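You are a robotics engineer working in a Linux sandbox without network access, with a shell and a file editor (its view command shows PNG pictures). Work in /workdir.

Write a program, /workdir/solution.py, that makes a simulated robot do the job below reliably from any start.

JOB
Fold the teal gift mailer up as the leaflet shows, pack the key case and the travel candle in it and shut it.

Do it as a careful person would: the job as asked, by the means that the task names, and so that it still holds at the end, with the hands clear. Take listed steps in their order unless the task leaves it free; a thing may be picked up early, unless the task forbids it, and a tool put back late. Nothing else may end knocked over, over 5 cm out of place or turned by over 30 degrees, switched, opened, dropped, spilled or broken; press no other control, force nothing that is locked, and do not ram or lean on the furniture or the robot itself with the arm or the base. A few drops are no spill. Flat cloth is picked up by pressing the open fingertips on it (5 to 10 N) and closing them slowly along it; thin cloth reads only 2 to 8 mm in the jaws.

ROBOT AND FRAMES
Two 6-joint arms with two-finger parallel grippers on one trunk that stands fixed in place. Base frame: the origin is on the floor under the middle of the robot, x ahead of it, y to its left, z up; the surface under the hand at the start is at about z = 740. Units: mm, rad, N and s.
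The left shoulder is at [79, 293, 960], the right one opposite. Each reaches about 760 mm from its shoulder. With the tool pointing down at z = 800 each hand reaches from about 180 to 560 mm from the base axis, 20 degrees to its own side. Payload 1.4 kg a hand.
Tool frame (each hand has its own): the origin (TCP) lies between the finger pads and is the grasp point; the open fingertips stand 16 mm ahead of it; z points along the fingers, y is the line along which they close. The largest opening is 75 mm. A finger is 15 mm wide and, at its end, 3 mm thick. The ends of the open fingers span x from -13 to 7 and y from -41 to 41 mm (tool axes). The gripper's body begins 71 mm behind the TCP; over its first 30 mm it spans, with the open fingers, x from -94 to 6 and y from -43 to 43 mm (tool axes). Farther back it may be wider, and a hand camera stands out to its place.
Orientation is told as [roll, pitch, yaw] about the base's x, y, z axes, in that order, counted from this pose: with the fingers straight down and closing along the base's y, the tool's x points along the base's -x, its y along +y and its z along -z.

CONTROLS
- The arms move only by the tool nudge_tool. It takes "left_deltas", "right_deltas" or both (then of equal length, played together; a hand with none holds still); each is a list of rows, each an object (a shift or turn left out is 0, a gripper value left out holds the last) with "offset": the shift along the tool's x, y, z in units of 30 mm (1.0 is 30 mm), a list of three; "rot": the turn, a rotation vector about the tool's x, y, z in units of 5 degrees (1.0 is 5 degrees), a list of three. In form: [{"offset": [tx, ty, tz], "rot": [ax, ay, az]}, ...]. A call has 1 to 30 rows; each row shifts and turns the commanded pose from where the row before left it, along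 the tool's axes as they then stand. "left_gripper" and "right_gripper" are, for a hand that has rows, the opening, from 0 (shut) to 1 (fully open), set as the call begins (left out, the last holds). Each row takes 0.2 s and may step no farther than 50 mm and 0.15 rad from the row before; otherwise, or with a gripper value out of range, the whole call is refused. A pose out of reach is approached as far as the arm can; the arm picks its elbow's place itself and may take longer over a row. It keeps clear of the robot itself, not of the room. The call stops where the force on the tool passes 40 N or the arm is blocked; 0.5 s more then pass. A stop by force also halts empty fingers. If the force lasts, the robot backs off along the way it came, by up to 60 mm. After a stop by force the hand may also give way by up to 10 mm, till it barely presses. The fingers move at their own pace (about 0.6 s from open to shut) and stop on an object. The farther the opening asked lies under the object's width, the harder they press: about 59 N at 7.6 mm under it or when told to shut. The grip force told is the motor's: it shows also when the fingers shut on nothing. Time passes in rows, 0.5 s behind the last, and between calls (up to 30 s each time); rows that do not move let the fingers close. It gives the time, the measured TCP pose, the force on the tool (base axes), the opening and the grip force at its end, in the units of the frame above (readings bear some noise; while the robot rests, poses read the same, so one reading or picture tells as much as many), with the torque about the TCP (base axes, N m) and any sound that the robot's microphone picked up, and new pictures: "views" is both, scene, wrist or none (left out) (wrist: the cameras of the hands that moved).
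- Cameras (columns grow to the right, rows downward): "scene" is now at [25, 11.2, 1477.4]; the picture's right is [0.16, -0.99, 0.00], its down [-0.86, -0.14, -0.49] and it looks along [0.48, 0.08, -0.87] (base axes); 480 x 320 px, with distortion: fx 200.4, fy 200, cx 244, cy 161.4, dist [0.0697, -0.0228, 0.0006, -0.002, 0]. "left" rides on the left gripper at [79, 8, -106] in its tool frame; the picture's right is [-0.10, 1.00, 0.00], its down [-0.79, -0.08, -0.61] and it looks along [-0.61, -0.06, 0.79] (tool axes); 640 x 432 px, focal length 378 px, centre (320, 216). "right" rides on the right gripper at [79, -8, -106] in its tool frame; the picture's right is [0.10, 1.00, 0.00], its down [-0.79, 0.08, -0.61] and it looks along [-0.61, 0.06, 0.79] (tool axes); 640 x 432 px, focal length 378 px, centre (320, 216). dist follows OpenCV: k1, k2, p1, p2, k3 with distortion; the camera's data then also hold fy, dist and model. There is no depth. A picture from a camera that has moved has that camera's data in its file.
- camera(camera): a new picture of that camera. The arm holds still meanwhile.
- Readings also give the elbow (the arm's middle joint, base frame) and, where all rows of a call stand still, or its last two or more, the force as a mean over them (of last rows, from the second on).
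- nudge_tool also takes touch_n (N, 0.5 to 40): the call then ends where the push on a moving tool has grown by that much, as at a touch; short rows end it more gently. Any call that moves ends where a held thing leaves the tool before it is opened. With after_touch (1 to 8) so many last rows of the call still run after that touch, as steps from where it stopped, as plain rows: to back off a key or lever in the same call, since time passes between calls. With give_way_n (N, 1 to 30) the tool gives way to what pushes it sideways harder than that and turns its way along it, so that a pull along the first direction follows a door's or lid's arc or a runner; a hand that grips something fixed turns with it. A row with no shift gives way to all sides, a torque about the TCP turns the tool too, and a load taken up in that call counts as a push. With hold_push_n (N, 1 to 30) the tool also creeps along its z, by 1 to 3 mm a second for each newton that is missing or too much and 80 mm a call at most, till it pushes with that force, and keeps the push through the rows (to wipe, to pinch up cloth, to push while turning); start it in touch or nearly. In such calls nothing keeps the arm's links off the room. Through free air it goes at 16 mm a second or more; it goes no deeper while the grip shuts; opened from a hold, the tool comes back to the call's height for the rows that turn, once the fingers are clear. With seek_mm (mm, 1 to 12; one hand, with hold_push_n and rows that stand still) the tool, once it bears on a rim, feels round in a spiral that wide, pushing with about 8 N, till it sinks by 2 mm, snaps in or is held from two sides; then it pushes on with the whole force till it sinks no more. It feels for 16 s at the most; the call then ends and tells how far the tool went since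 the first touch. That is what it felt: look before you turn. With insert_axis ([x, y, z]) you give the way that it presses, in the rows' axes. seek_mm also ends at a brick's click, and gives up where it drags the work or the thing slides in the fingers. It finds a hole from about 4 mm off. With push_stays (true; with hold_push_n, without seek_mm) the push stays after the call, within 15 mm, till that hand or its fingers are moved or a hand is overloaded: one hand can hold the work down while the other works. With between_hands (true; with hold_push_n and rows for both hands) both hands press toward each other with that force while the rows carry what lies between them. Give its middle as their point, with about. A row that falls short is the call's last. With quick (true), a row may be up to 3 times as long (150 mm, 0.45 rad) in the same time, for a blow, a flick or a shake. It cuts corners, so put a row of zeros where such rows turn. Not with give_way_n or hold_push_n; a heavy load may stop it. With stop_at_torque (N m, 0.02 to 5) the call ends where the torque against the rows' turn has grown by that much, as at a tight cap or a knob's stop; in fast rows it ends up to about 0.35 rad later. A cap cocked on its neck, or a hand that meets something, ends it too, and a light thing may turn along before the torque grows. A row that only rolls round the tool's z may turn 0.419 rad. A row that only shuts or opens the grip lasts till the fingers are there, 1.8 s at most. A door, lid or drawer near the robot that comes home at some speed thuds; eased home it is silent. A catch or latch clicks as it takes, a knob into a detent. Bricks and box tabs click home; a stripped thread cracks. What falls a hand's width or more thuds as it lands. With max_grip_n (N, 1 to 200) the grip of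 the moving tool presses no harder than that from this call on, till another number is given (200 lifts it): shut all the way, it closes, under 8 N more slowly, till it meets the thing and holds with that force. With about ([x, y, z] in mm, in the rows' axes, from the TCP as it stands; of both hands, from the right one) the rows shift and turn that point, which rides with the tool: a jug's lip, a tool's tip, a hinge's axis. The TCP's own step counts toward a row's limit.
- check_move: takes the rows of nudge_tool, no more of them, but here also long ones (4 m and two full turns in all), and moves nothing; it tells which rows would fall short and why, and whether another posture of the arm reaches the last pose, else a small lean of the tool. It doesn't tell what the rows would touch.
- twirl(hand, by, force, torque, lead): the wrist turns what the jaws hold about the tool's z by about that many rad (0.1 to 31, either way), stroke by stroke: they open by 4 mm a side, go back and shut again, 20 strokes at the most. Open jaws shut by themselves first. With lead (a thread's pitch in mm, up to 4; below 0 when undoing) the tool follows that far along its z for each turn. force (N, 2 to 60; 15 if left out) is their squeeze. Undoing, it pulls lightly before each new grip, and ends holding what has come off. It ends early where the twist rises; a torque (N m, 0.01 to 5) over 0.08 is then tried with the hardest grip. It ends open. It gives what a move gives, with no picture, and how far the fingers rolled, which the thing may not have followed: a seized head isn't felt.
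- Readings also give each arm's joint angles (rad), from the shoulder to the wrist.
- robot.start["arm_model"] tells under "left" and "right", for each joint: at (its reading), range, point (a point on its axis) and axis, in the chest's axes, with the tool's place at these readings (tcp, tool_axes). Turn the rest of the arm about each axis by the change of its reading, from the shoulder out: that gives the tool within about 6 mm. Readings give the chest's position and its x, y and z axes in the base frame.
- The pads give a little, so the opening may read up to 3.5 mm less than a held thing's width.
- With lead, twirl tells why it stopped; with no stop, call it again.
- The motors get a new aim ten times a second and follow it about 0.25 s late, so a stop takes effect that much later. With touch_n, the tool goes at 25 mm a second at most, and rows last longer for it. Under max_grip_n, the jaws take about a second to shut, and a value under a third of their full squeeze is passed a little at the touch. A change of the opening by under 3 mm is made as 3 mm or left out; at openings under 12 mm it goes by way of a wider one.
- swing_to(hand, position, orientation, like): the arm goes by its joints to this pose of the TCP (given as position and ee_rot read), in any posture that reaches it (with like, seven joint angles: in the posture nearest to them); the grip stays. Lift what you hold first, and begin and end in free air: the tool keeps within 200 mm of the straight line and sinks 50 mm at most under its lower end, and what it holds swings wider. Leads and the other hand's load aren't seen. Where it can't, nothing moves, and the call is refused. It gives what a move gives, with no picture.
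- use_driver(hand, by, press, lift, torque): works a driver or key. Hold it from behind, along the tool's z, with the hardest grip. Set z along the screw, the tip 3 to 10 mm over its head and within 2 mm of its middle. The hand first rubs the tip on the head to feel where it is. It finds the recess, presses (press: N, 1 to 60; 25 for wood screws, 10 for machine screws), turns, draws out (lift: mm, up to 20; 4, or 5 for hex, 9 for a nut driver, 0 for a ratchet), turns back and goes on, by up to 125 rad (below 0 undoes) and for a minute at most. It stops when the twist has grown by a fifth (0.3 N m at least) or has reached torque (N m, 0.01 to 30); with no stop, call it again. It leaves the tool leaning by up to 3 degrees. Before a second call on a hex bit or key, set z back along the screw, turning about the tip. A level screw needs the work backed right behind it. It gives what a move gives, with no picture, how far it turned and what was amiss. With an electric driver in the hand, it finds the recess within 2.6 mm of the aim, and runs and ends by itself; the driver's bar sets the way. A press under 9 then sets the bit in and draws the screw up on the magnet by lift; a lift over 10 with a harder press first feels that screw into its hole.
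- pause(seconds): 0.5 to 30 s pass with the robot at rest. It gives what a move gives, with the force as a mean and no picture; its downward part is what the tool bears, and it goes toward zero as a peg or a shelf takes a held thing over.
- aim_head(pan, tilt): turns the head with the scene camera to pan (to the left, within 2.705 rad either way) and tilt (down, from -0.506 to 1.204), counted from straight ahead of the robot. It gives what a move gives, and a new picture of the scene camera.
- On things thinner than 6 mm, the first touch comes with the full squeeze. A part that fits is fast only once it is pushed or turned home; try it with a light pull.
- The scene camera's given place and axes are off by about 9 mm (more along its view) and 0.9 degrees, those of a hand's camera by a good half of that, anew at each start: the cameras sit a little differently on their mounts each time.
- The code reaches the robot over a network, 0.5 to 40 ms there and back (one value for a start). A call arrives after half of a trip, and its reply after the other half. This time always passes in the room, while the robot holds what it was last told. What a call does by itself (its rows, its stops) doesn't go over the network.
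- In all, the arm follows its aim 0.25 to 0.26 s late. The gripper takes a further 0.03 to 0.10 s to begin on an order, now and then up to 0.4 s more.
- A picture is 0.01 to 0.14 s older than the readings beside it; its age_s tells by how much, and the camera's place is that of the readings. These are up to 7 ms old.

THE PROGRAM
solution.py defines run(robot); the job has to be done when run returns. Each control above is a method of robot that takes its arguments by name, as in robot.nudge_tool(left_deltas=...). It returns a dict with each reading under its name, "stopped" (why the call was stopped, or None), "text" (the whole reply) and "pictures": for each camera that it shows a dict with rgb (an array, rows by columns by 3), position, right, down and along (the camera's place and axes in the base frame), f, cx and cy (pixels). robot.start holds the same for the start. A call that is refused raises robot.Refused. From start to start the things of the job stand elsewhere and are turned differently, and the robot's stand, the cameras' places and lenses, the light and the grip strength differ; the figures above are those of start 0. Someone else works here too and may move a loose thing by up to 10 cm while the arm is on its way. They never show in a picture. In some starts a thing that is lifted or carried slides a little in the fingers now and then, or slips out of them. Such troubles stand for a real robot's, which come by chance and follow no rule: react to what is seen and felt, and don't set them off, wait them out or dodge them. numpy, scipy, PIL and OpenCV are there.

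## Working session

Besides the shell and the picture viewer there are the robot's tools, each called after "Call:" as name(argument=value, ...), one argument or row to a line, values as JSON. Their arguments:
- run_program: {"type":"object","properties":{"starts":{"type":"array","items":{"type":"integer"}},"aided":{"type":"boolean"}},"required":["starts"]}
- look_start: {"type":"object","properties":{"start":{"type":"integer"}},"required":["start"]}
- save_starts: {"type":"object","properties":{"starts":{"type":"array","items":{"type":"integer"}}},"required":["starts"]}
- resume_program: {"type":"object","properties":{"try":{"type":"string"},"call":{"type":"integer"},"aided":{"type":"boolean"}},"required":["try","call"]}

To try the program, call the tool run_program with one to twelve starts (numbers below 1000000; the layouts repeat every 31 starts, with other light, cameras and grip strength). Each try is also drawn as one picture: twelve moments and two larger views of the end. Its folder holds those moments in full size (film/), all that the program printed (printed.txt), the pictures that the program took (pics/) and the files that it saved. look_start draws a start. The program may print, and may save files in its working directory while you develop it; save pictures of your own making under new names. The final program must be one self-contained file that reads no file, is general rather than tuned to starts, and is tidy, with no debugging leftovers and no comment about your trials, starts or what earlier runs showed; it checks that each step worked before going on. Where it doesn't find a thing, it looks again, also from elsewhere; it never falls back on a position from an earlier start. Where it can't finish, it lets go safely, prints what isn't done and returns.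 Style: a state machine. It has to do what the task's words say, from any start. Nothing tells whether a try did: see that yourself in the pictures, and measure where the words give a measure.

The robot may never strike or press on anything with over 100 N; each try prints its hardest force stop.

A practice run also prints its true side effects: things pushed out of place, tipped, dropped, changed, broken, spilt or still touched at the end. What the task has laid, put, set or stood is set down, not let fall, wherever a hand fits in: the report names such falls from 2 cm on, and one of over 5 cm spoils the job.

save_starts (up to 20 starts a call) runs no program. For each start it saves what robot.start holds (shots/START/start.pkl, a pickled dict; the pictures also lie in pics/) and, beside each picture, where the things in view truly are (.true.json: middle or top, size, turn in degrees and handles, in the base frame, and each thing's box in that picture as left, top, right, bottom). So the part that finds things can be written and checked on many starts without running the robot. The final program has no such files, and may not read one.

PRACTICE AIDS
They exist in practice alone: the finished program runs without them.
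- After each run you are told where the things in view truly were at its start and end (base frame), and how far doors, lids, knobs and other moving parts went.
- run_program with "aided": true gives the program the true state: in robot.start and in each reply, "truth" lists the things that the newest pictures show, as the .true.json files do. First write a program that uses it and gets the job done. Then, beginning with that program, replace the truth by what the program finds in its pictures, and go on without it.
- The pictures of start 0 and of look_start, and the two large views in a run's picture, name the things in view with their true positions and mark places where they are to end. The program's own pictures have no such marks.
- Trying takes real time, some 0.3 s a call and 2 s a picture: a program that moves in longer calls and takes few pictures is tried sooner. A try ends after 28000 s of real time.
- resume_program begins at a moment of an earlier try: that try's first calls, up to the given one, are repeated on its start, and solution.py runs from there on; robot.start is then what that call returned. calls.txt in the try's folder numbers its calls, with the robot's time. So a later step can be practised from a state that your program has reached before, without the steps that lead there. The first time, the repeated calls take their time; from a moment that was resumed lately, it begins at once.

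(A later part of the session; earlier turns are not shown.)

```bash
cd /workdir && cat dev/lib_fit.py dev/lib_arm.py
```

```text
class Item:
    """A thing to pack: its outline, the part of it that bears a print, and where it was seen last."""

    def __init__(self, name, outline, printed, height, warmth, yaws, grip_at):
        self.name, self.height, self.warmth, self.yaws, self.grip_at = name, height, warmth, yaws, grip_at
        self.outline, self.printed = np.array(outline, float), np.array(printed, float)
        self.width, self.radius = np.ptp(self.outline[:, 1]), np.linalg.norm(self.outline, axis=1).max()
        self.round = len(yaws) == 1
        self.place = None


def make_items():
    circle, square = np.array([polar(1, a) for a in range(0, 360, 15)]), np.array([(1, 1), (-1, 1), (-1, -1), (1, -1)])
    return [Item('travel candle', 24.5 * circle, 21 * circle, 18, 0.16, [0.0], 3.5),
            Item('key case', square * (37.5, 22.5), square * (29, 13), 17, 0.038, np.arange(-90.0, 90, 6), -3.0)]


def table_like(view, grid):
    """On this grid: how much warmer in colour than the table each point is, and which points are bright enough to tell."""
    image = view.top_view(view.image, grid)
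    grey = image.mean(-1)
    warmth = (image[..., 0] - image[..., 2]) / (grey + 0.03)
    usable = (grey > 0.22) & (view.top_view(view.hue, grid) < 0.2)
    plain = usable & (grey > 0.6) & (np.abs(warmth) < 0.12)
    return warmth - (np.median(warmth[plain]) if plain.any() else 0.0), usable & ((grey > 0.4) | (warmth > 0.07))


def over_surroundings(layer, usable, step):
    """What is left of the layer when its patches wider than an item, such as shadows, are taken away."""
    def blurred(values, size):
        weight = cv2.GaussianBlur(usable.astype(np.float32), (0, 0), size / step)
        return cv2.GaussianBlur(np.where(usable, values, 0).astype(np.float32), (0, 0), size / step) / (weight + 1e-4)

    smooth = np.where(usable, blurred(layer, 3), blurred(np.minimum(layer, 0.06), 12))
    disc = cv2.getStructuringElement(cv2.MORPH_ELLIPSE, (2 * int(36 / step) + 1,) * 2)
    return layer - cv2.morphologyEx(smooth, cv2.MORPH_OPEN, disc)


def search_item(view, item, centre, within, step, yaws=None, but=()):
    """The item's (x, y, yaw) near centre that fits the picture best, and how well (1 at best)."""
    half = int(70 / step)
    grid = plane_grid(centre, half * step + step * np.ceil(within / step), step, TABLE + item.height)
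    warmth, usable = table_like(view, grid)
    vote = np.where(usable, np.clip(over_surroundings(warmth, usable, step) / item.warmth - 1, -0.6, 0.6) / 0.6, 0).astype(np.float32)
    for place in but:
        vote[np.linalg.norm(grid[..., :2] - place[:2], axis=-1) < 42] = 0
    foot = (view.pos[:2] - centre[:2]) * item.height / (view.pos[2] - TABLE)

    def filled(points):
        corners = cv2.convexHull(np.round((points / step + half) * 8).astype(np.int32))
        return cv2.fillConvexPoly(np.zeros((2 * half + 1,) * 2, np.float32), corners, 1, shift=3)

    best = None
    for yaw in item.yaws if yaws is None else yaws:
        top, printed = (points @ rot_z(yaw)[:2, :2].T for points in (item.outline, item.printed))
        whole = filled(np.r_[top, top + foot])
        inside, rim = whole - filled(printed), cv2.dilate(whole, np.ones((2 * int(9 / step) + 1,) * 2)) - whole
        scores = cv2.matchTemplate(vote, inside / inside.sum() - rim / rim.sum(), cv2.TM_CCORR) / 2
        _, score, _, (i, j) = cv2.minMaxLoc(scores)
        if best is None or score > best[1]:
            best = vec(*grid[j + half, i + half, :2], yaw), score
    return best


def find_item(view, item, centre, within, but=()):
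    """Searches coarsely, then finely round the best place."""
    place, _ = search_item(view, item, vec(*centre[:2]), within, 3.0, but=but)
    place, _ = search_item(view, item, place, 15, 1.5, but=but)
    return search_item(view, item, place, 4, 0.6, None if item.round else place[2] + np.arange(-6, 6.1, 1.5), but)


def free_table(view):
    """A grid over the table and which of its points show the bare top."""
    grid = plane_grid((500, 0), 640, 8.0, TABLE)
    warmth, usable = table_like(view, grid)
    return grid[..., :2], usable & (np.abs(warmth) < 0.045) & (view.top_view(view.grey, grid) > 0.55)


def near_edge(view):
    """How far ahead the table begins."""
    grid, bare = free_table(view)
    bare = cv2.morphologyEx(bare.astype(np.uint8), cv2.MORPH_OPEN, np.ones((5, 5), np.uint8)) * (grid[..., 0] > 100)
    return np.percentile(grid[0, bare[np.abs(grid[:, 0, 1]) < 350].argmax(1), 0][bare[np.abs(grid[:, 0, 1]) < 350].any(1)], 20)


def rim_points(outline):
    """Points along an outline, 3 mm apart, with its direction there."""
    sides = [(a + unit(b - a) * d, unit(b - a)) for a, b in zip(outline, np.roll(outline, -1, 0))
             for d in np.arange(2.0, np.linalg.norm(b - a) - 1.9, 3.0)]
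    return tuple(np.c_[np.array(column), np.zeros(len(sides))] for column in zip(*sides))


RIMS = {name: rim_points(panel[3]) for name, panel in PANELS.items()}


class Shape:
    """Where the mailer is and how far each of its creases is folded."""

    def __init__(self, place, angles=None):
        self.place, self.angles = np.array(place, float), dict(angles or dict.fromkeys(CREASES, 0.0))

    def changed(self, by):
        """A copy, changed by (x, y, yaw) and then by one number for each crease."""
        return Shape(self.place + by[:3], {name: self.angles[name] + d for name, d in zip(CREASES, by[3:])})

    def faces(self, eye):
        """For each panel the frame of its face that is turned to the eye, and 1 if that is its inner face, else -1."""
        origin, axes = box_frame(self.place)
        frames = {name: (axes @ R, origin + axes @ t) for name, (R, t) in panel_frames(self.angles).items()}
        return {name: (R, t + CARD * R[:, 2], 1) if R[:, 2] @ (eye - t) > CARD / 2 else (R, t, -1) for name, (R, t) in frames.items()}

    def mask(self, view, scale=1):
        mask = np.zeros(np.array(view.grey.shape) * scale, np.uint8)
        for name, (R, t, _) in self.faces(view.pos).items():
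            uv = (view.project(PANELS[name][3] @ R[:, :2].T + t) + 0.5) * scale - 0.5
            cv2.fillPoly(mask, [np.round(np.clip(uv, -3000, 3000) * 8).astype(np.int32)], 1, shift=3)
        return mask


def coarse_fit(view, shape, loose):
    """Shifts the mailer and tries all angles for the loose creases, till it covers the teal in the picture."""
    vote = (view.hue > 0.3).astype(np.float32) - ((view.hue < 0.22) & (view.grey > 0.4))
    vote = cv2.resize(vote, None, fx=2, fy=2)
    steps = np.eye(3 + len(CREASES))

    def best(changes):
        shapes = [shape.changed(change) for change in changes]
        return max(zip(shapes, changes), key=lambda pair: vote[pair[0].mask(view, 2) > 0].sum() - 0.4 * np.abs(pair[1][3:]).sum())[0]

    for size in (36, 24, 24, 12, 12, 6, 6, 3, 3):
        shape = best([0 * steps[0]] + [s * size * step for s in (1, -1) for step in steps[:3] * vec(1, 1, 0.4)[:, None]])
        if size in (12, 3):
            for name in loose:
                shape = best([(a - shape.angles[name]) * steps[3 + CREASES.index(name)] for a in np.r_[shape.angles[name], 0:121:6]])
    return shape


def fine_fit(view, shape, loose):
    """Fits the mailer's outline to the edges between teal and table. Gives the shape and the share of its outline found."""
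    spread = np.r_[6, 6, 3, [10 if name in loose else 2.5 if shape.angles[name] > 10 else 0.7 for name in CREASES]]
    x = np.zeros(len(spread))
    for radius in (4, 3, 2, 2):
        now = shape.changed(x)
        mask, found, count = now.mask(view, 2).astype(np.float32), [], 0
        for name, (R, t, side) in now.faces(view.pos).items():
            uv, normals = image_normals(view, RIMS[name][0] @ R.T + t, side * RIMS[name][1] @ R.T, view.pos, view.axes)
            covered = [view.sample(mask, (uv + d * normals) * 2 + 0.5) for d in (-2, -1, 1.2, 2.5)]
            at, rise = find_steps(view, view.red, uv, normals, radius)
            rim = (covered[0] + covered[1] > 1.8) & (covered[2] + covered[3] < 0.2) & (view.sample(view.grey, uv + 3 * normals) > 0.35)
            good = rim & (rise > 0.12) & (view.sample(view.hue, at - 2 * normals) > 0.25)
            found.append((name, RIMS[name][0][good], normals[good], at[good]))
            count += rim.sum()

        def residual(d):
            faces = shape.changed(x + d).faces(view.pos)
            return np.concatenate([((view.project(p @ faces[name][0].T + faces[name][1]) - at) * n).sum(1) for name, p, n, at in found])

        step, _, r = robust_step(residual, len(x), radius / 4, spread, x)
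        x = x + step
    return shape.changed(x), (np.abs(r) < 0.7).sum() / max(count, 60)


def lid_from_side(view, shape):
    """The angles of lid and tuck flap that fit the mailer's profile best, and the share of that profile which is teal."""
    def match(lid, tuck):
        angles = {'lid': lid, 'tuck': tuck}
        mask = cv2.erode(Shape(shape.place, {**shape.angles, **angles}).mask(view), None)[8:-8, 8:-8]
        x, y, w, h = cv2.boundingRect(mask)
        score = cv2.matchTemplate(vote[y:y + h + 16, x:x + w + 16], mask[y:y + h, x:x + w].astype(np.float32), cv2.TM_CCORR).max()
        return score, angles, (score / mask.sum() + 1) / 2

    vote = np.where(view.hue > 0.3, 1, -1).astype(np.float32)
    options = [(lid, tuck) for lid in range(-12, 63, 3) for tuck in range(0, 81, 8)] + [(lid, 179 - lid) for lid in range(66, 91, 2)]
    return max((match(*option) for option in options), key=lambda result: result[0])[1:]


# ---------------------------------------------------------------- moving

class Failure(Exception):
    """A step did not work out."""


def expect(condition, trouble):
    if not condition:
        raise Failure(trouble)


JOINT_LAG = np.radians([0.25, 0.7, 0.55, 0.35, 0.3, 0.35])    # how far friction keeps a joint behind its aim
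JOINT_STIFFNESS = vec(80, 80, 80, 10, 10, 10) * 1000            # N mm a rad
NO_PUSH = np.zeros(3)
SHORT_ROW = re.compile(r'(\w+) hand out of reach.*?row (\d+)(?:.*?short by ([\d.]+) mm)?')


class Arm:
    """One arm: its readings, its calibration and the aim that it was last given."""

    def __init__(self, name, reply):
        self.name, self.side = name, SIDE[name]
        self.err = ERROR_MEAN.copy()
        self.mount = vec(79.47, 7.72 * self.side, -105.76), MOUNT_AXES[name]
        self.mount_fitted, self.load = False, None
        self.way = np.zeros(6)
        self.lead = np.array([-JOINT_LAG, JOINT_LAG])
        self.update(reply)
        self.restart()

    def restart(self, likely_aim=None):
        """Takes the pose in which the arm stands for its goal, and for its aim unless another one is likely."""
        self.sent, self.q_goal, self.goal = likely_aim or self.read, self.q, (*self.pose(), NO_PUSH)
        self.aim_is_known = likely_aim is None

    def update(self, reply):
        n = self.name
        self.read = vec(*reply[n + '_position']), Rotation.from_euler('xyz', reply[n + '_ee_rot']).as_matrix() @ DOWN
        self.q = arm_ik(n, *self.read)
        self.width, self.force = reply[n + '_width'], vec(*reply[n + '_contact_force'])

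    def pose(self):
        return true_pose(self.name, self.q, self.way, self.err)

    def tip(self):
        p, R = self.pose()
        return p + TIP * R[:, 2]

    def path(self, grip=None):
        return Path(self, grip)

    def camera_pose(self, q, way, err=None):
        p, R = true_pose(self.name, q, way, self.err if err is None else err)
        return p + R @ self.mount[0], R @ self.mount[1]

    def joints_for(self, pose):
        """The joint readings at which the tool truly has this pose."""
        p, R = pose[:2]
        for _ in range(3):
            at = true_pose(self.name, arm_ik(self.name, p, R), 0.0, self.err)
            p, R = p + pose[0] - at[0], pose[1] @ at[1].T @ R
        return arm_ik(self.name, p, R)

    def reaches(self, poses, margin=0.05):
        joints = np.array([self.joints_for(pose) for pose in poses])
        return bool((joints > JOINT_LOW + margin).all() and (joints < JOINT_HIGH - margin).all())

    def within_reach(self, goal):
        """The goal, drawn toward an easy pose as far as it takes to reach it."""
        easy = Site(self).goal(330, 300, 190, 0, 15)
        return next((near for near in (blend(goal, easy, t) for t in np.linspace(0, 1, 34)) if self.reaches([near])), easy)

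    def can(self, goals, slack=0.0):
        """Whether the arm reaches these goals with ease and keeps its hand, wrist and camera off the trunk."""
        for p, R, _ in goals:
            for part, least_x, free_z in (((-44, 0, -166.3), 215, 985), (self.mount[0], 212, 910),
                                          ((-94, 45, -55), 175, 985), ((-94, -45, -55), 175, 985)):
                x, _, z = p + R @ part
                if x < least_x - slack and z < free_z:
                    return False
        return self.reaches(goals, 0.12)

    def jacobian(self, q):
        """How the fingertips move with each joint."""
        tips = [p + TIP * R[:, 2] for p, R in (arm_chain(self.name, q + 1e-4 * e)[-1] for e in np.eye(7, 6))]
        return (np.array(tips[:6]) - tips[6]) / 1e-4

    def lead_now(self):
        return (self.lead[0] * (1 - self.way) + self.lead[1] * (1 + self.way)) / 2 + BACKLASH * self.way

    def felt(self):
        """The force with which the fingertips push, from how far the joints lie behind their aims."""
        torque = (arm_ik(self.name, *self.sent) - self.q - self.lead.mean(0)) * JOINT_STIFFNESS
        doubt = JOINT_LAG * JOINT_STIFFNESS
        return np.linalg.lstsq(self.jacobian(self.q) / doubt[:, None], torque / doubt, rcond=None)[0]

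    def aim(self, goal):
        """The pose to command next, so that the tool truly has the goal's pose and push."""
        q, push = self.joints_for(goal), goal[2]
        self.way = np.clip(self.way + (q - self.q_goal) / 0.004, -1, 1)
        self.goal, self.q_goal = goal, q
        strain = self.jacobian(q) @ push / JOINT_STIFFNESS if push.any() else 0.0
        return arm_chain(self.name, q + self.lead_now() + strain)[-1]

    def row(self, aim):
        last, self.sent = self.sent, aim
        return row_between(last, aim)

    def learn_lag(self):
        """Corrects the lead of each joint that has come to rest off its goal in free air."""
        miss = self.q_goal + BACKLASH * self.way - self.q
        for j in np.flatnonzero(np.abs(miss) > 0.0006):
            if abs(self.way[j]) > 0.5:
                k = int(self.way[j] > 0)
                self.lead[k, j] = np.clip(self.lead[k, j] + miss[j], *np.sort((2 * k - 1) * vec(-1, 3.5) * JOINT_LAG[j]))
            self.way[j] = np.sign(miss[j])


def row_between(a, b):
    return {'offset': (a[1].T @ (b[0] - a[0]) / 30).tolist(), 'rot': (turn_of(a[1].T @ b[1]) / 5).tolist()}


def rows_between(a, b, step, turn_step):
    n = max(np.linalg.norm(b[0] - a[0]) / step, np.linalg.norm(turn_of(a[1].T @ b[1])) / turn_step)
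    return max(1, int(np.ceil(n - 1e-6)))


class Path:
    """The goals (position, axes, push) of one arm, one a row, and the opening for its gripper."""

    def __init__(self, arm, grip):
        self.arm, self.grip, self.goals, self.end = arm, grip, [], arm.goal

    def to(self, *goals, step=36.0, turn_step=6.5):
        for goal in goals:
            n = max(rows_between(self.end, goal, step, turn_step), int(np.ceil(np.linalg.norm(goal[2] - self.end[2]) / 5)))
            n *= not all(np.allclose(a, b) for a, b in zip(self.end, goal))
            self.goals += [blend(self.end, goal, (k + 1) / n) for k in range(n)]
            self.end = goal
        return self

    def shift(self, by, step=36.0):
        """Goes on by this much in the base frame, without pushing."""
        return self.to((self.end[0] + by, self.end[1], NO_PUSH), step=step)

    def over(self, goal, height):
        """Goes to the goal with the fingertips at least this high over the table on the way."""
        def raised(pose):
            return pose[0] + (0, 0, max(0.0, TABLE + height - (pose[0] + TIP * pose[1][:, 2])[2])), pose[1], NO_PUSH

        first = len(self.goals)
        self.to(raised(self.end), raised(goal), goal, step=44, turn_step=7.5)
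        self.goals[first:-1] = [self.arm.within_reach(way) for way in self.goals[first:-1]]
        return self

    def push(self, force):
        return self.to((*self.end[:2], vec(*force)))

    def wait(self, rows):
        self.goals += [self.end] * rows
        return self


class Site:
    """A frame on the table for one arm: u runs ahead, w out to the arm's own side and z up."""

    def __init__(self, arm, origin=(0, 0), heading=0.0):
        self.arm, self.heading = arm, heading
        self.origin, self.axes = vec(*origin[:2], TABLE), rot_z(heading) * (1, arm.side, 1)

    def goal(self, u, w, z, yaw=0.0, lean=0.0, roll=0.0, at=(0, 0), push=(0, 0, 0)):
        """The goal that has the fingertips' point at (toward the camera, outward) at this place.
        With yaw the hand's back turns outward, with roll the fingers point inward, with lean to its back."""
        s = self.arm.side
        R = rot_z(self.heading + s * yaw) @ rot_x(-s * roll) @ rot_y(-lean) @ DOWN
        return self.origin + self.axes @ vec(u, w, z) - R @ vec(at[0], s * at[1], TIP), R, self.axes @ vec(*push)

    def of(self, point):
        return (point - self.origin) @ self.axes

    def tip(self, at=(0, 0)):
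        p, R = self.arm.pose()
        return self.of(p + R @ vec(at[0], self.arm.side * at[1], TIP))


class Body:
    """Both arms and the cameras."""

    def __init__(self, robot):
        self.robot = robot
        self.left, self.right = Arm('left', robot.start), Arm('right', robot.start)
        self.arms = (self.left, self.right)
        self.reply, self.clicks, self.moved_last = robot.start, 0, ()
        self.head_fix = np.zeros(3), np.eye(3)

    def listen(self, reply):
        self.clicks += 'click' in str(reply.get('heard', ''))
        return reply

    def note(self, reply):
        self.reply = self.listen(reply)
        for arm in self.arms:
            arm.update(reply)
        return reply

    def play(self, *paths, **options):
        """Moves the arms along their paths together."""
        for path in paths:
            path.wait(max(1, *(len(p.goals) for p in paths)) - len(path.goals))
            if not path.arm.reaches(path.goals, 0.0):
                raise Failure('the %s hand does not reach %s' % (path.arm.name, np.round(path.end[0])))
        arms = self.moved_last = [path.arm for path in paths]
        aims = [[arm.aim(goal) for arm, goal in zip(arms, goals)] for goals in zip(*(path.goals for path in paths))]
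        grips = {path.arm.name + '_gripper': float(np.clip(path.grip / 75.0, 0, 1)) for path in paths if path.grip is not None}
        for _ in range(20):
            played = [[arm.sent for arm in arms]]
            while aims and len(played) <= 30:
                n = max(rows_between(a, b, 48, 8.3) for a, b in zip(played[-1], aims[0]))
                played.append([blend(a, b, 1 / n) for a, b in zip(played[-1], aims[0])] if n > 1 else aims.pop(0))
            rows = {arm.name + '_deltas': [arm.row(aim) for aim in own] for arm, own in zip(arms, zip(*played[1:]))}
            reply = self.note(self.robot.nudge_tool(**rows, **grips, **options))
            why = reply['stopped'] or ''
            short = 'now the measured' not in why and SHORT_ROW.search(reply['text'])
            if 'left the tool' in why and not any(arm.load for arm in self.arms):
                idle = [arm for arm in self.arms if arm not in arms]
                aims = [row + [arm.sent for arm in idle] for row in played[int(re.search(r'row (\d+)', why)[1]):] + aims]
                arms = arms + idle
                for arm in arms:
                    arm.sent = arm.read
            elif why and not short:
                for arm in self.arms:
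                    arm.restart()
                raise Failure(why)
            elif short:
                row, missing = int(short[2]), float(short[3] or 0)
                for arm, before, aim in zip(arms, played[row - 1], played[row]):
                    share = 1 - (arm.name == short[1]) * missing / max(np.linalg.norm(aim[0] - before[0]), missing, 1.0)
                    arm.restart(blend(before, aim, share))
                raise Failure(short[0])
            if not aims:
                return
        raise Failure('the move is stopped again and again')

    def renew_aim(self, arm):
        """In free air: gives the arm its aim outright, where a move that fell short has left it in doubt."""
        if not arm.aim_is_known:
            orientation = Rotation.from_matrix(arm.sent[1] @ DOWN).as_euler('xyz')
            self.note(self.robot.swing_to(hand=arm.name, position=arm.sent[0].tolist(), orientation=orientation.tolist(),
                                          like=self.reply[arm.name + '_joint angles']))
            arm.aim_is_known = True

    def allows(self, arm, goals, margin=6):
        """Whether the robot lets the arm go to these goals, even a little nearer to its trunk."""
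        aims = [arm.sent] + [arm_chain(arm.name, arm.joints_for((p - (margin, 0, 0), R)))[-1] for p, R, _ in goals]
        rows = [row_between(a, b) for a, b in zip(aims, aims[1:])]
        return 'fall short' not in self.robot.check_move(**{arm.name + '_deltas': rows})['text']

    def settle(self, *arms, within=0.7, tries=3):
        """Corrects the aims till the tools, free of contact, rest at their goals."""
        for _ in range(tries):
            arms = [arm for arm in arms if np.linalg.norm(arm.tip() - arm.goal[0] - TIP * arm.goal[1][:, 2]) > within]
            if not arms:
                break
            for arm in arms:
                arm.learn_lag()
            self.play(*(arm.path() for arm in arms))

    def pause(self, seconds):
        self.note(self.robot.pause(seconds=seconds))

    def aim_head(self, pan, tilt):
        self.note(self.robot.aim_head(pan=pan, tilt=tilt))

    def look(self, arm=None):
        camera = arm.name if arm else 'scene'
        view = View(self.listen(self.robot.camera(camera=camera))['pictures'][camera], arm)
        if not arm:
            view.pos, view.axes = view.pos + view.axes @ self.head_fix[0], view.axes @ self.head_fix[1]
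        return view

    def correct_head(self, view, pos, axes):
        """Learns how the scene camera sits on the head from its true pose in this view."""
        given = view.axes @ self.head_fix[1].T
        self.head_fix = self.head_fix[0] + given.T @ (pos - view.pos), given.T @ axes


# ---------------------------------------------------------------- calibration

def calibrate(arms, series):
    """Fits the arms' errors to the camera poses seen over the flat blank. Each series of such sightings
    has the blank in one place, roughly known; the fitted places are returned."""
    n, floor = len(ERROR_MEAN), np.diag(vec(0.4, 0.4, 0.4, 0.12, 0.12, 0.12) ** 2)
    seen = [(k, view, pos, R, np.linalg.cholesky(np.linalg.inv(2 * np.linalg.inv(info + 1e-3 * np.eye(6)) + floor)).T)
            for k, (_, sightings) in enumerate(series) for view, (pos, R, info) in sightings]
    rough = np.array([place for place, _ in series])

    def residual(x):
        errs, places = dict(zip(arms, x[:2 * n].reshape(2, n))), x[2 * n:].reshape(-1, 3)
        r = [((places - rough) / (7, 7, 0.6)).ravel()] + [(e - ERROR_MEAN) / ERROR_SPREAD for e in errs.values()]
        for k, view, pos, R, weight in seen:
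            (origin, axes), (p, A) = box_frame(places[k]), view.arm.camera_pose(view.q, view.way, errs[view.arm])
            r.append(weight @ np.r_[axes.T @ (p - origin) - pos, turn_of(axes.T @ A @ R.T)])
        return np.concatenate(r)

    fit = least_squares(residual, np.r_[arms[0].err, arms[1].err, rough.ravel()], method='lm', max_nfev=300)
    fit = least_squares(residual, fit.x, x_scale='jac', loss='soft_l1', f_scale=3, max_nfev=6)
    for arm, err in zip(arms, fit.x[:2 * n].reshape(2, n)):
        arm.err = err
        arm.goal = (*true_pose(arm.name, arm.q_goal, 0.0, err), arm.goal[2])
    return fit.x[2 * n:].reshape(-1, 3), np.sqrt(np.mean(fit.fun[rough.size + 2 * n:] ** 2))
```

```bash
cd /workdir && cat dev/lib_open.py
```

```text
# ---------------------------------------------------------------- finding and laying out

HEAD = (0.0, 1.05)
PIVOT = vec(0, 60, 0)       # the blank is turned about this point of it
LOOKS = ((130, -50, 5, 0), (70, -20, 15, 20), (70, -90, 0, -10), (90, -70, 25, 10), (60, 0, 5, 35))  # height, yaw, lean, roll
PRESS_POINTS = np.array(mirrored([(0, -72), (105, -73), (178, 0), (120, 0), (105, 75), (92, 168), (35, 228)]) + [(0, 60)], float)
PACKING_LEAN = 35
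CARRY_HEIGHT = 35


def pivot_of(place):
    return place[:2] + (rot_z(place[2]) @ PIVOT)[:2]


def place_with(pivot, yaw):
    return vec(*(pivot - (rot_z(yaw) @ PIVOT)[:2]), yaw)


def apart(a, b):
    """About how far the mailer's rim lies apart at these two places."""
    return np.linalg.norm(a[:2] - b[:2]) + 2.5 * abs(wrap(a[2] - b[2]))


class Grasp:
    """How an arm takes an item: where the hand's back faces, its lean, and how far along the item its tips lie."""

    def __init__(self, arm, heading, lean, along):
        self.arm, self.heading, self.lean, self.along = arm, heading, lean, along

    def goal(self, at, height, turned=0.0, push=0.0):
        return Site(self.arm, at, self.heading + turned).goal(self.along, 0, height, 0, self.lean, push=(0, 0, -push))

    def view_of(self, at):
        """A goal from which the hand's camera sees the item: with the hand steep if it reaches that, else drawn back."""
        steep, back = (Site(self.arm, at, self.heading).goal(self.along - 80 * np.tan(np.radians(lean)), 0, 85, 0, lean)
                       for lean in (min(self.lean, 8), self.lean))
        return steep if self.arm.can([steep]) else back


class Layout:
    """Knows where things are, and moves the flat blank and the items about."""

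    def __init__(self, robot):
        self.body = Body(robot)
        self.left, self.right = self.arms = self.body.arms
        self.play, self.mishaps = self.body.play, (Failure, robot.Refused)
        self.place, self.work_place = None, None
        self.angles = dict.fromkeys(CREASES, 0.0)
        self.items = make_items()
        self.series = []

    def attempt(self, action, *args):
        """Whether the action goes through."""
        try:
            action(*args)
        except self.mishaps as trouble:
            self.trace('attempt', trouble)
            return False
        return True

    def other(self, arm):
        return self.right if arm is self.left else self.left

    def aside(self, arm, ahead=280, out=490):
        """The path that takes a hand out of the scene camera's view of the table."""
        goal = arm.within_reach(Site(arm).goal(ahead, out, 240))
        return arm.path().push(NO_PUSH).over(goal, 170 if self.angles['back'] > 10 else 90)

    def viewpoints(self):
        """Pictures of the table: first as things stand, then with the hands and the head elsewhere."""
        yield self.body.look()
        for pan, ahead, out in ((0, 280, 490), (0.35, 380, 570), (-0.35, 280, 330)):
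            self.play(*(self.aside(arm, ahead, out) for arm in self.arms))
            self.body.aim_head(pan, HEAD[1])
            view = self.body.look()
            self.body.aim_head(*HEAD)
            yield view
        self.play(*(self.aside(arm) for arm in self.arms))

    # ------------------------------------------------------------ the flat blank

    def find_blank(self):
        for view in self.viewpoints():
            place, seen = search_blank(view, (450, -30), 300, np.arange(-180, 180, 5.0))
            shape, quality = fine_fit(view, Shape(search_blank(view, place, 12, place[2] + np.arange(-4, 5.0), 2.0)[0]), ())
            self.trace('blank', shape.place, seen, quality)
            if seen > 0.75 and camera_over_blank(view, shape.place):
                self.place = shape.place
                return view
        raise Failure('the flat blank is not to be seen')

    def fit_mounts(self):
        for ahead, out, height in ((380, 330, 150), (360, 430, 110), (400, 250, 110)):
            arms = [arm for arm in self.arms if not arm.mount_fitted]
            if arms:
                self.play(*(arm.path(75).over(Site(arm).goal(ahead, out, height), 100) for arm in arms))
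            for arm in arms:
                mount = fit_mount(arm.name, [self.body.look(arm)])
                arm.mount, arm.mount_fitted = mount or arm.mount, bool(mount)
                self.trace('mount', arm.mount[0], arm.mount_fitted)

    def look_goal(self, arm, height, yaw, lean, roll):
        """A goal within reach from which the hand's camera looks as squarely at the blank as it can."""
        p, R, _ = Site(arm).goal(0, 0, height, yaw, lean, roll)
        eye, along = p + R @ arm.mount[0], R @ arm.mount[1][:, 2]
        best = pivot_of(self.place) - (eye + along * (TABLE - eye[2]) / along[2])[:2]
        best[0] = min(best[0], 430)
        goals = (Site(arm, at).goal(0, 0, height, yaw, lean, roll) for at in np.linspace(best, (380, 200 * arm.side), 12))
        return next((goal for goal in goals if arm.can([goal])), None)

    def calibrate_on_blank(self, looks):
        """Looks at the blank with both hands' cameras, and fits the arms and the scene camera to what they see."""
        before, sightings = self.place, []
        for arm in self.arms:
            for goal in filter(None, (self.look_goal(arm, *look) for look in looks)):
                self.play(arm.path(75).over(goal, 60), self.aside(self.other(arm)))
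                view = self.body.look(arm)
                found = camera_over_blank(view, search_blank(view, before, 50, before[2] + np.arange(-12, 13.0, 2))[0])
                sightings += [(view, found)] if found else []
            self.play(self.aside(arm))
        view = self.find_blank()
        head = camera_over_blank(view, self.place)
        counts = [sum(seen.arm is arm for seen, _ in sightings) for arm in self.arms]
        if apart(before, self.place) > 4:
            raise Failure('the blank has been moved')
        if min(counts) < 2:
            raise Failure('the blank does not show clearly')
        self.series.append((before, sightings))
        places, misfit = calibrate(self.arms, self.series)
        self.trace('calibrated', counts, places[-1], misfit)
        if misfit > 2.5:
            self.series.pop()
            raise Failure('the pictures of the blank do not agree')
        self.place = places[-1]
        origin, axes = box_frame(self.place)
        self.body.correct_head(view, origin + axes @ head[0], axes @ head[1])

    def drawing(self, arm, track):
        """The goals with which a hand presses on the blank and draws it along the track; None if out of reach."""
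        pushes = np.c_[2.6 * unit(np.gradient(track, axis=0)) * (1, arm.side), np.full(len(track), -6)]
        options = ([Site(arm, at).goal(0, 0, 3, 0, lean, roll, push=push) for at, push in zip(track, pushes)]
                   for lean in (14, 26, 3, 40, -10) for roll in (12, 28))
        return next((goals for goals in options if arm.can(goals[::4])), None)

    def strokes(self):
        """Ways to draw the blank toward the work place, the best first. It takes two hands far apart to turn it."""
        miss, start = wrap(self.work_place[2] - self.place[2]), pivot_of(self.place)
        shift = pivot_of(self.work_place) - (abs(miss) > 60) * vec(25, 10) - start

        def tracks(by):
            places = [place_with(start + t * shift, self.place[2] + t * by) for t in np.linspace(0, 1.15, 9)]
            return np.stack([PRESS_POINTS @ rot_z(place[2])[:2, :2].T + place[:2] for place in places], 1)

        for limit in (50, 30) if np.linalg.norm(shift) < 70 else (10,):
            own = tracks(np.clip(miss, -limit, limit))
            span = (own[:, None, :, 1] - own[None, :, :, 1]).min(-1)
            for i, k in zip(*np.unravel_index(np.argsort(-span, None)[:25], span.shape)):
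                if span[i, k] > 170:
                    yield {self.left: own[i], self.right: own[k]}
        for track in sorted(tracks(0), key=lambda track: np.linalg.norm(track[0] - start)):
            yield {self.left if track[4, 1] > 0 else self.right: track}

    def slide_blank(self):
        for tracks in self.strokes():
            ways = {arm: self.drawing(arm, track) for arm, track in tracks.items()}
            if all(ways.values()):
                self.play(*(arm.path(0).over((way[0][0] + (0, 0, 18), way[0][1], NO_PUSH), 50) for arm, way in ways.items()))
                self.play(*(arm.path().shift((0, 0, -18), step=9).push((0, 0, -6)).to(*way, step=16) for arm, way in ways.items()))
                self.play(*(self.aside(arm, 320, 400) for arm in ways))
                return
        raise Failure('the blank is out of reach')

    # ------------------------------------------------------------ the items

    def find(self, item):
        for view in self.viewpoints():
            others = [other.place for other in self.items if other is not item and other.place is not None]
            place, score = find_item(view, item, (450, 0), 620, others)
            self.trace('item', item.name, place, score)
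            if score > 0.5:
                item.place = place
                return view
        raise Failure('the %s is not to be seen' % item.name)

    def room_needed(self, grid):
        """For each point of the grid, how far it lies outside the room that the mailer and the fingertips need."""
        needed = (np.linalg.norm(grid - pivot_of(self.work_place) + (12, 5), axis=-1) < 255) \
            | (np.linalg.norm(grid - FRONT_ON, axis=-1) < 235)
        step = grid[0, 1, 0] - grid[0, 0, 0]
        needed = needed.astype(np.uint8)
        for shift in np.linspace((0, 0), pivot_of(self.work_place) - pivot_of(self.place), 8):
            for *_, outline in PANELS.values():
                corners = outline @ rot_z(self.place[2])[:2, :2].T + self.place[:2] + shift - grid[0, 0]
                cv2.fillPoly(needed, [np.round(corners / step).astype(np.int32)], 1)
        return cv2.distanceTransform(1 - needed, cv2.DIST_L2, 5) * step

    def in_the_way(self, item, view):
        grid = free_table(view)[0]
        nearest = np.linalg.norm(grid - item.place[:2], axis=-1).argmin()
        return self.room_needed(grid).flat[nearest] < item.radius + 12

    def grasp_for(self, item, for_packing):
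        """The best way to take the item that the robot allows, or None."""
        headings = np.arange(-180, 180, 10.0) if item.round else wrap(item.place[2] + vec(0, 180))
        leans = (PACKING_LEAN,) if for_packing else (30, 20, 40, 10, 50, 0, -12, -22)
        shifts = (0,) if for_packing or item.round else (0, 22, -22)
        options = [(abs(heading) / 3 + abs(lean - PACKING_LEAN) + 2 * abs(shift) + 150 * (arm.side * item.place[1] < 0),
                    Grasp(arm, heading, lean, shift + item.grip_at * lean / PACKING_LEAN))
                   for arm in self.arms for heading in headings for lean in leans for shift in shifts]
        for _, grasp in sorted(options, key=lambda option: option[0]):
            goals = [grasp.view_of(item.place), grasp.goal(item.place, 35), grasp.goal(item.place, 6)]
            if grasp.arm.can(goals, 12) and self.body.allows(grasp.arm, goals):
                return grasp
        return None

    def pick(self, item, grasp):
        """Takes the item, after a close look at where it lies now."""
        arm = grasp.arm
        self.play(arm.path(75).over(grasp.view_of(item.place), 100), self.aside(self.other(arm)))
        place, score = find_item(self.body.look(arm), item, item.place, 50)
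        self.trace('close look', item.name, arm.name, grasp.heading, grasp.lean, place, score)
        if score < 0.45 or np.linalg.norm(place[:2] - item.place[:2]) > 22:
            raise Failure('the %s is no longer where it was seen' % item.name)
        item.place = place
        grasp.heading += 0 if item.round else wrap(place[2] - grasp.heading, 180)
        self.play(arm.path().to(grasp.goal(place, 32), step=20))
        self.body.settle(arm, within=1.5)
        still, score = find_item(self.body.look(arm), item, place, 20)
        self.trace('last look', item.name, still, score)
        expect(score > 0.35 and np.linalg.norm(still[:2] - place[:2]) < 12, 'the %s has been moved' % item.name)
        self.play(arm.path().to(grasp.goal(place, 7), step=8))
        if arm.tip()[2] > TABLE + 13:
            raise Failure('the fingers have come down on the %s' % item.name)
        self.play(arm.path(0).wait(3), max_grip_n=30)
        self.trace('gripped', arm.tip(), arm.width)
        self.check_hold(arm, item)
        arm.load = item, arm.goal
        self.play(arm.path().shift((0, 0, 11), step=6))
        self.check_hold(arm, item)

    def check_hold(self, arm, item):
        if not -6 < arm.width - item.width < 3:
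            raise Failure('the %s is not in the hand' % item.name)

    def let_go(self, arm, opening):
        arm.load = None
        self.play(arm.path(opening).push(NO_PUSH).wait(2), max_grip_n=200)

    def put_back(self, arm):
        """Sets what the hand still holds down where it was taken."""
        (item, taken), arm.load = arm.load, None
        if abs(arm.width - item.width) < 6:
            self.play(arm.path().over((taken[0] + (0, 0, 12), *taken[1:]), CARRY_HEIGHT).to(taken, step=4))
            self.let_go(arm, 75)

    def free_spots(self, view, item):
        """Places on the bare table, out of the way, where the item can lie; the best come first."""
        grid, bare = free_table(view)
        bare = cv2.morphologyEx(bare.astype(np.uint8), cv2.MORPH_CLOSE, np.ones((2, 2), np.uint8))
        bare[np.linalg.norm(grid - item.place[:2], axis=-1) < item.radius + 25] = 1
        room = np.minimum(cv2.distanceTransform(bare, cv2.DIST_L2, 5) * 8 - 5, self.room_needed(grid) - 25)
        spots = grid[room > item.radius]
        cost = np.linalg.norm(np.abs(spots) - (400, 380), axis=-1) + 0.5 * np.linalg.norm(spots - item.place[:2], axis=-1)
        return spots[np.argsort(cost)]

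    def set_aside(self, item, view):
        """Carries the item, just over the table, to a free place where it is easy to take."""
        spots, grasp = self.free_spots(view, item), self.grasp_for(item, False)
        if not grasp:
            raise Failure('the %s is out of reach' % item.name)
        self.pick(item, grasp)
        arm, others = grasp.arm, [other.place[:2] for other in self.items if other is not item and other.place is not None]
        for spot in spots[spots[:, 1] * arm.side > 0][:600:6]:
            track = np.linspace(item.place[:2], spot, 9)
            height = CARRY_HEIGHT if any(np.linalg.norm(track - other, axis=1).min() < 150 for other in others) else 18
            for turned in (-grasp.heading, -grasp.heading / 2, 0):
                way = [grasp.goal(at, height, turned * k / 8) for k, at in enumerate(track)]
                if arm.can(way[2:]) and self.body.allows(arm, way, 0):
                    self.play(arm.path().to(*way, step=24, turn_step=5))
                    self.check_hold(arm, item)
                    self.play(arm.path().to(grasp.goal(spot, 12, turned), step=8).to(grasp.goal(spot, 6, turned, 1), step=3))
                    self.let_go(arm, 75)
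                    self.trace('set aside', spot, turned)
                    self.play(self.aside(arm))
                    return
        raise Failure('there is no free place for the %s' % item.name)
```

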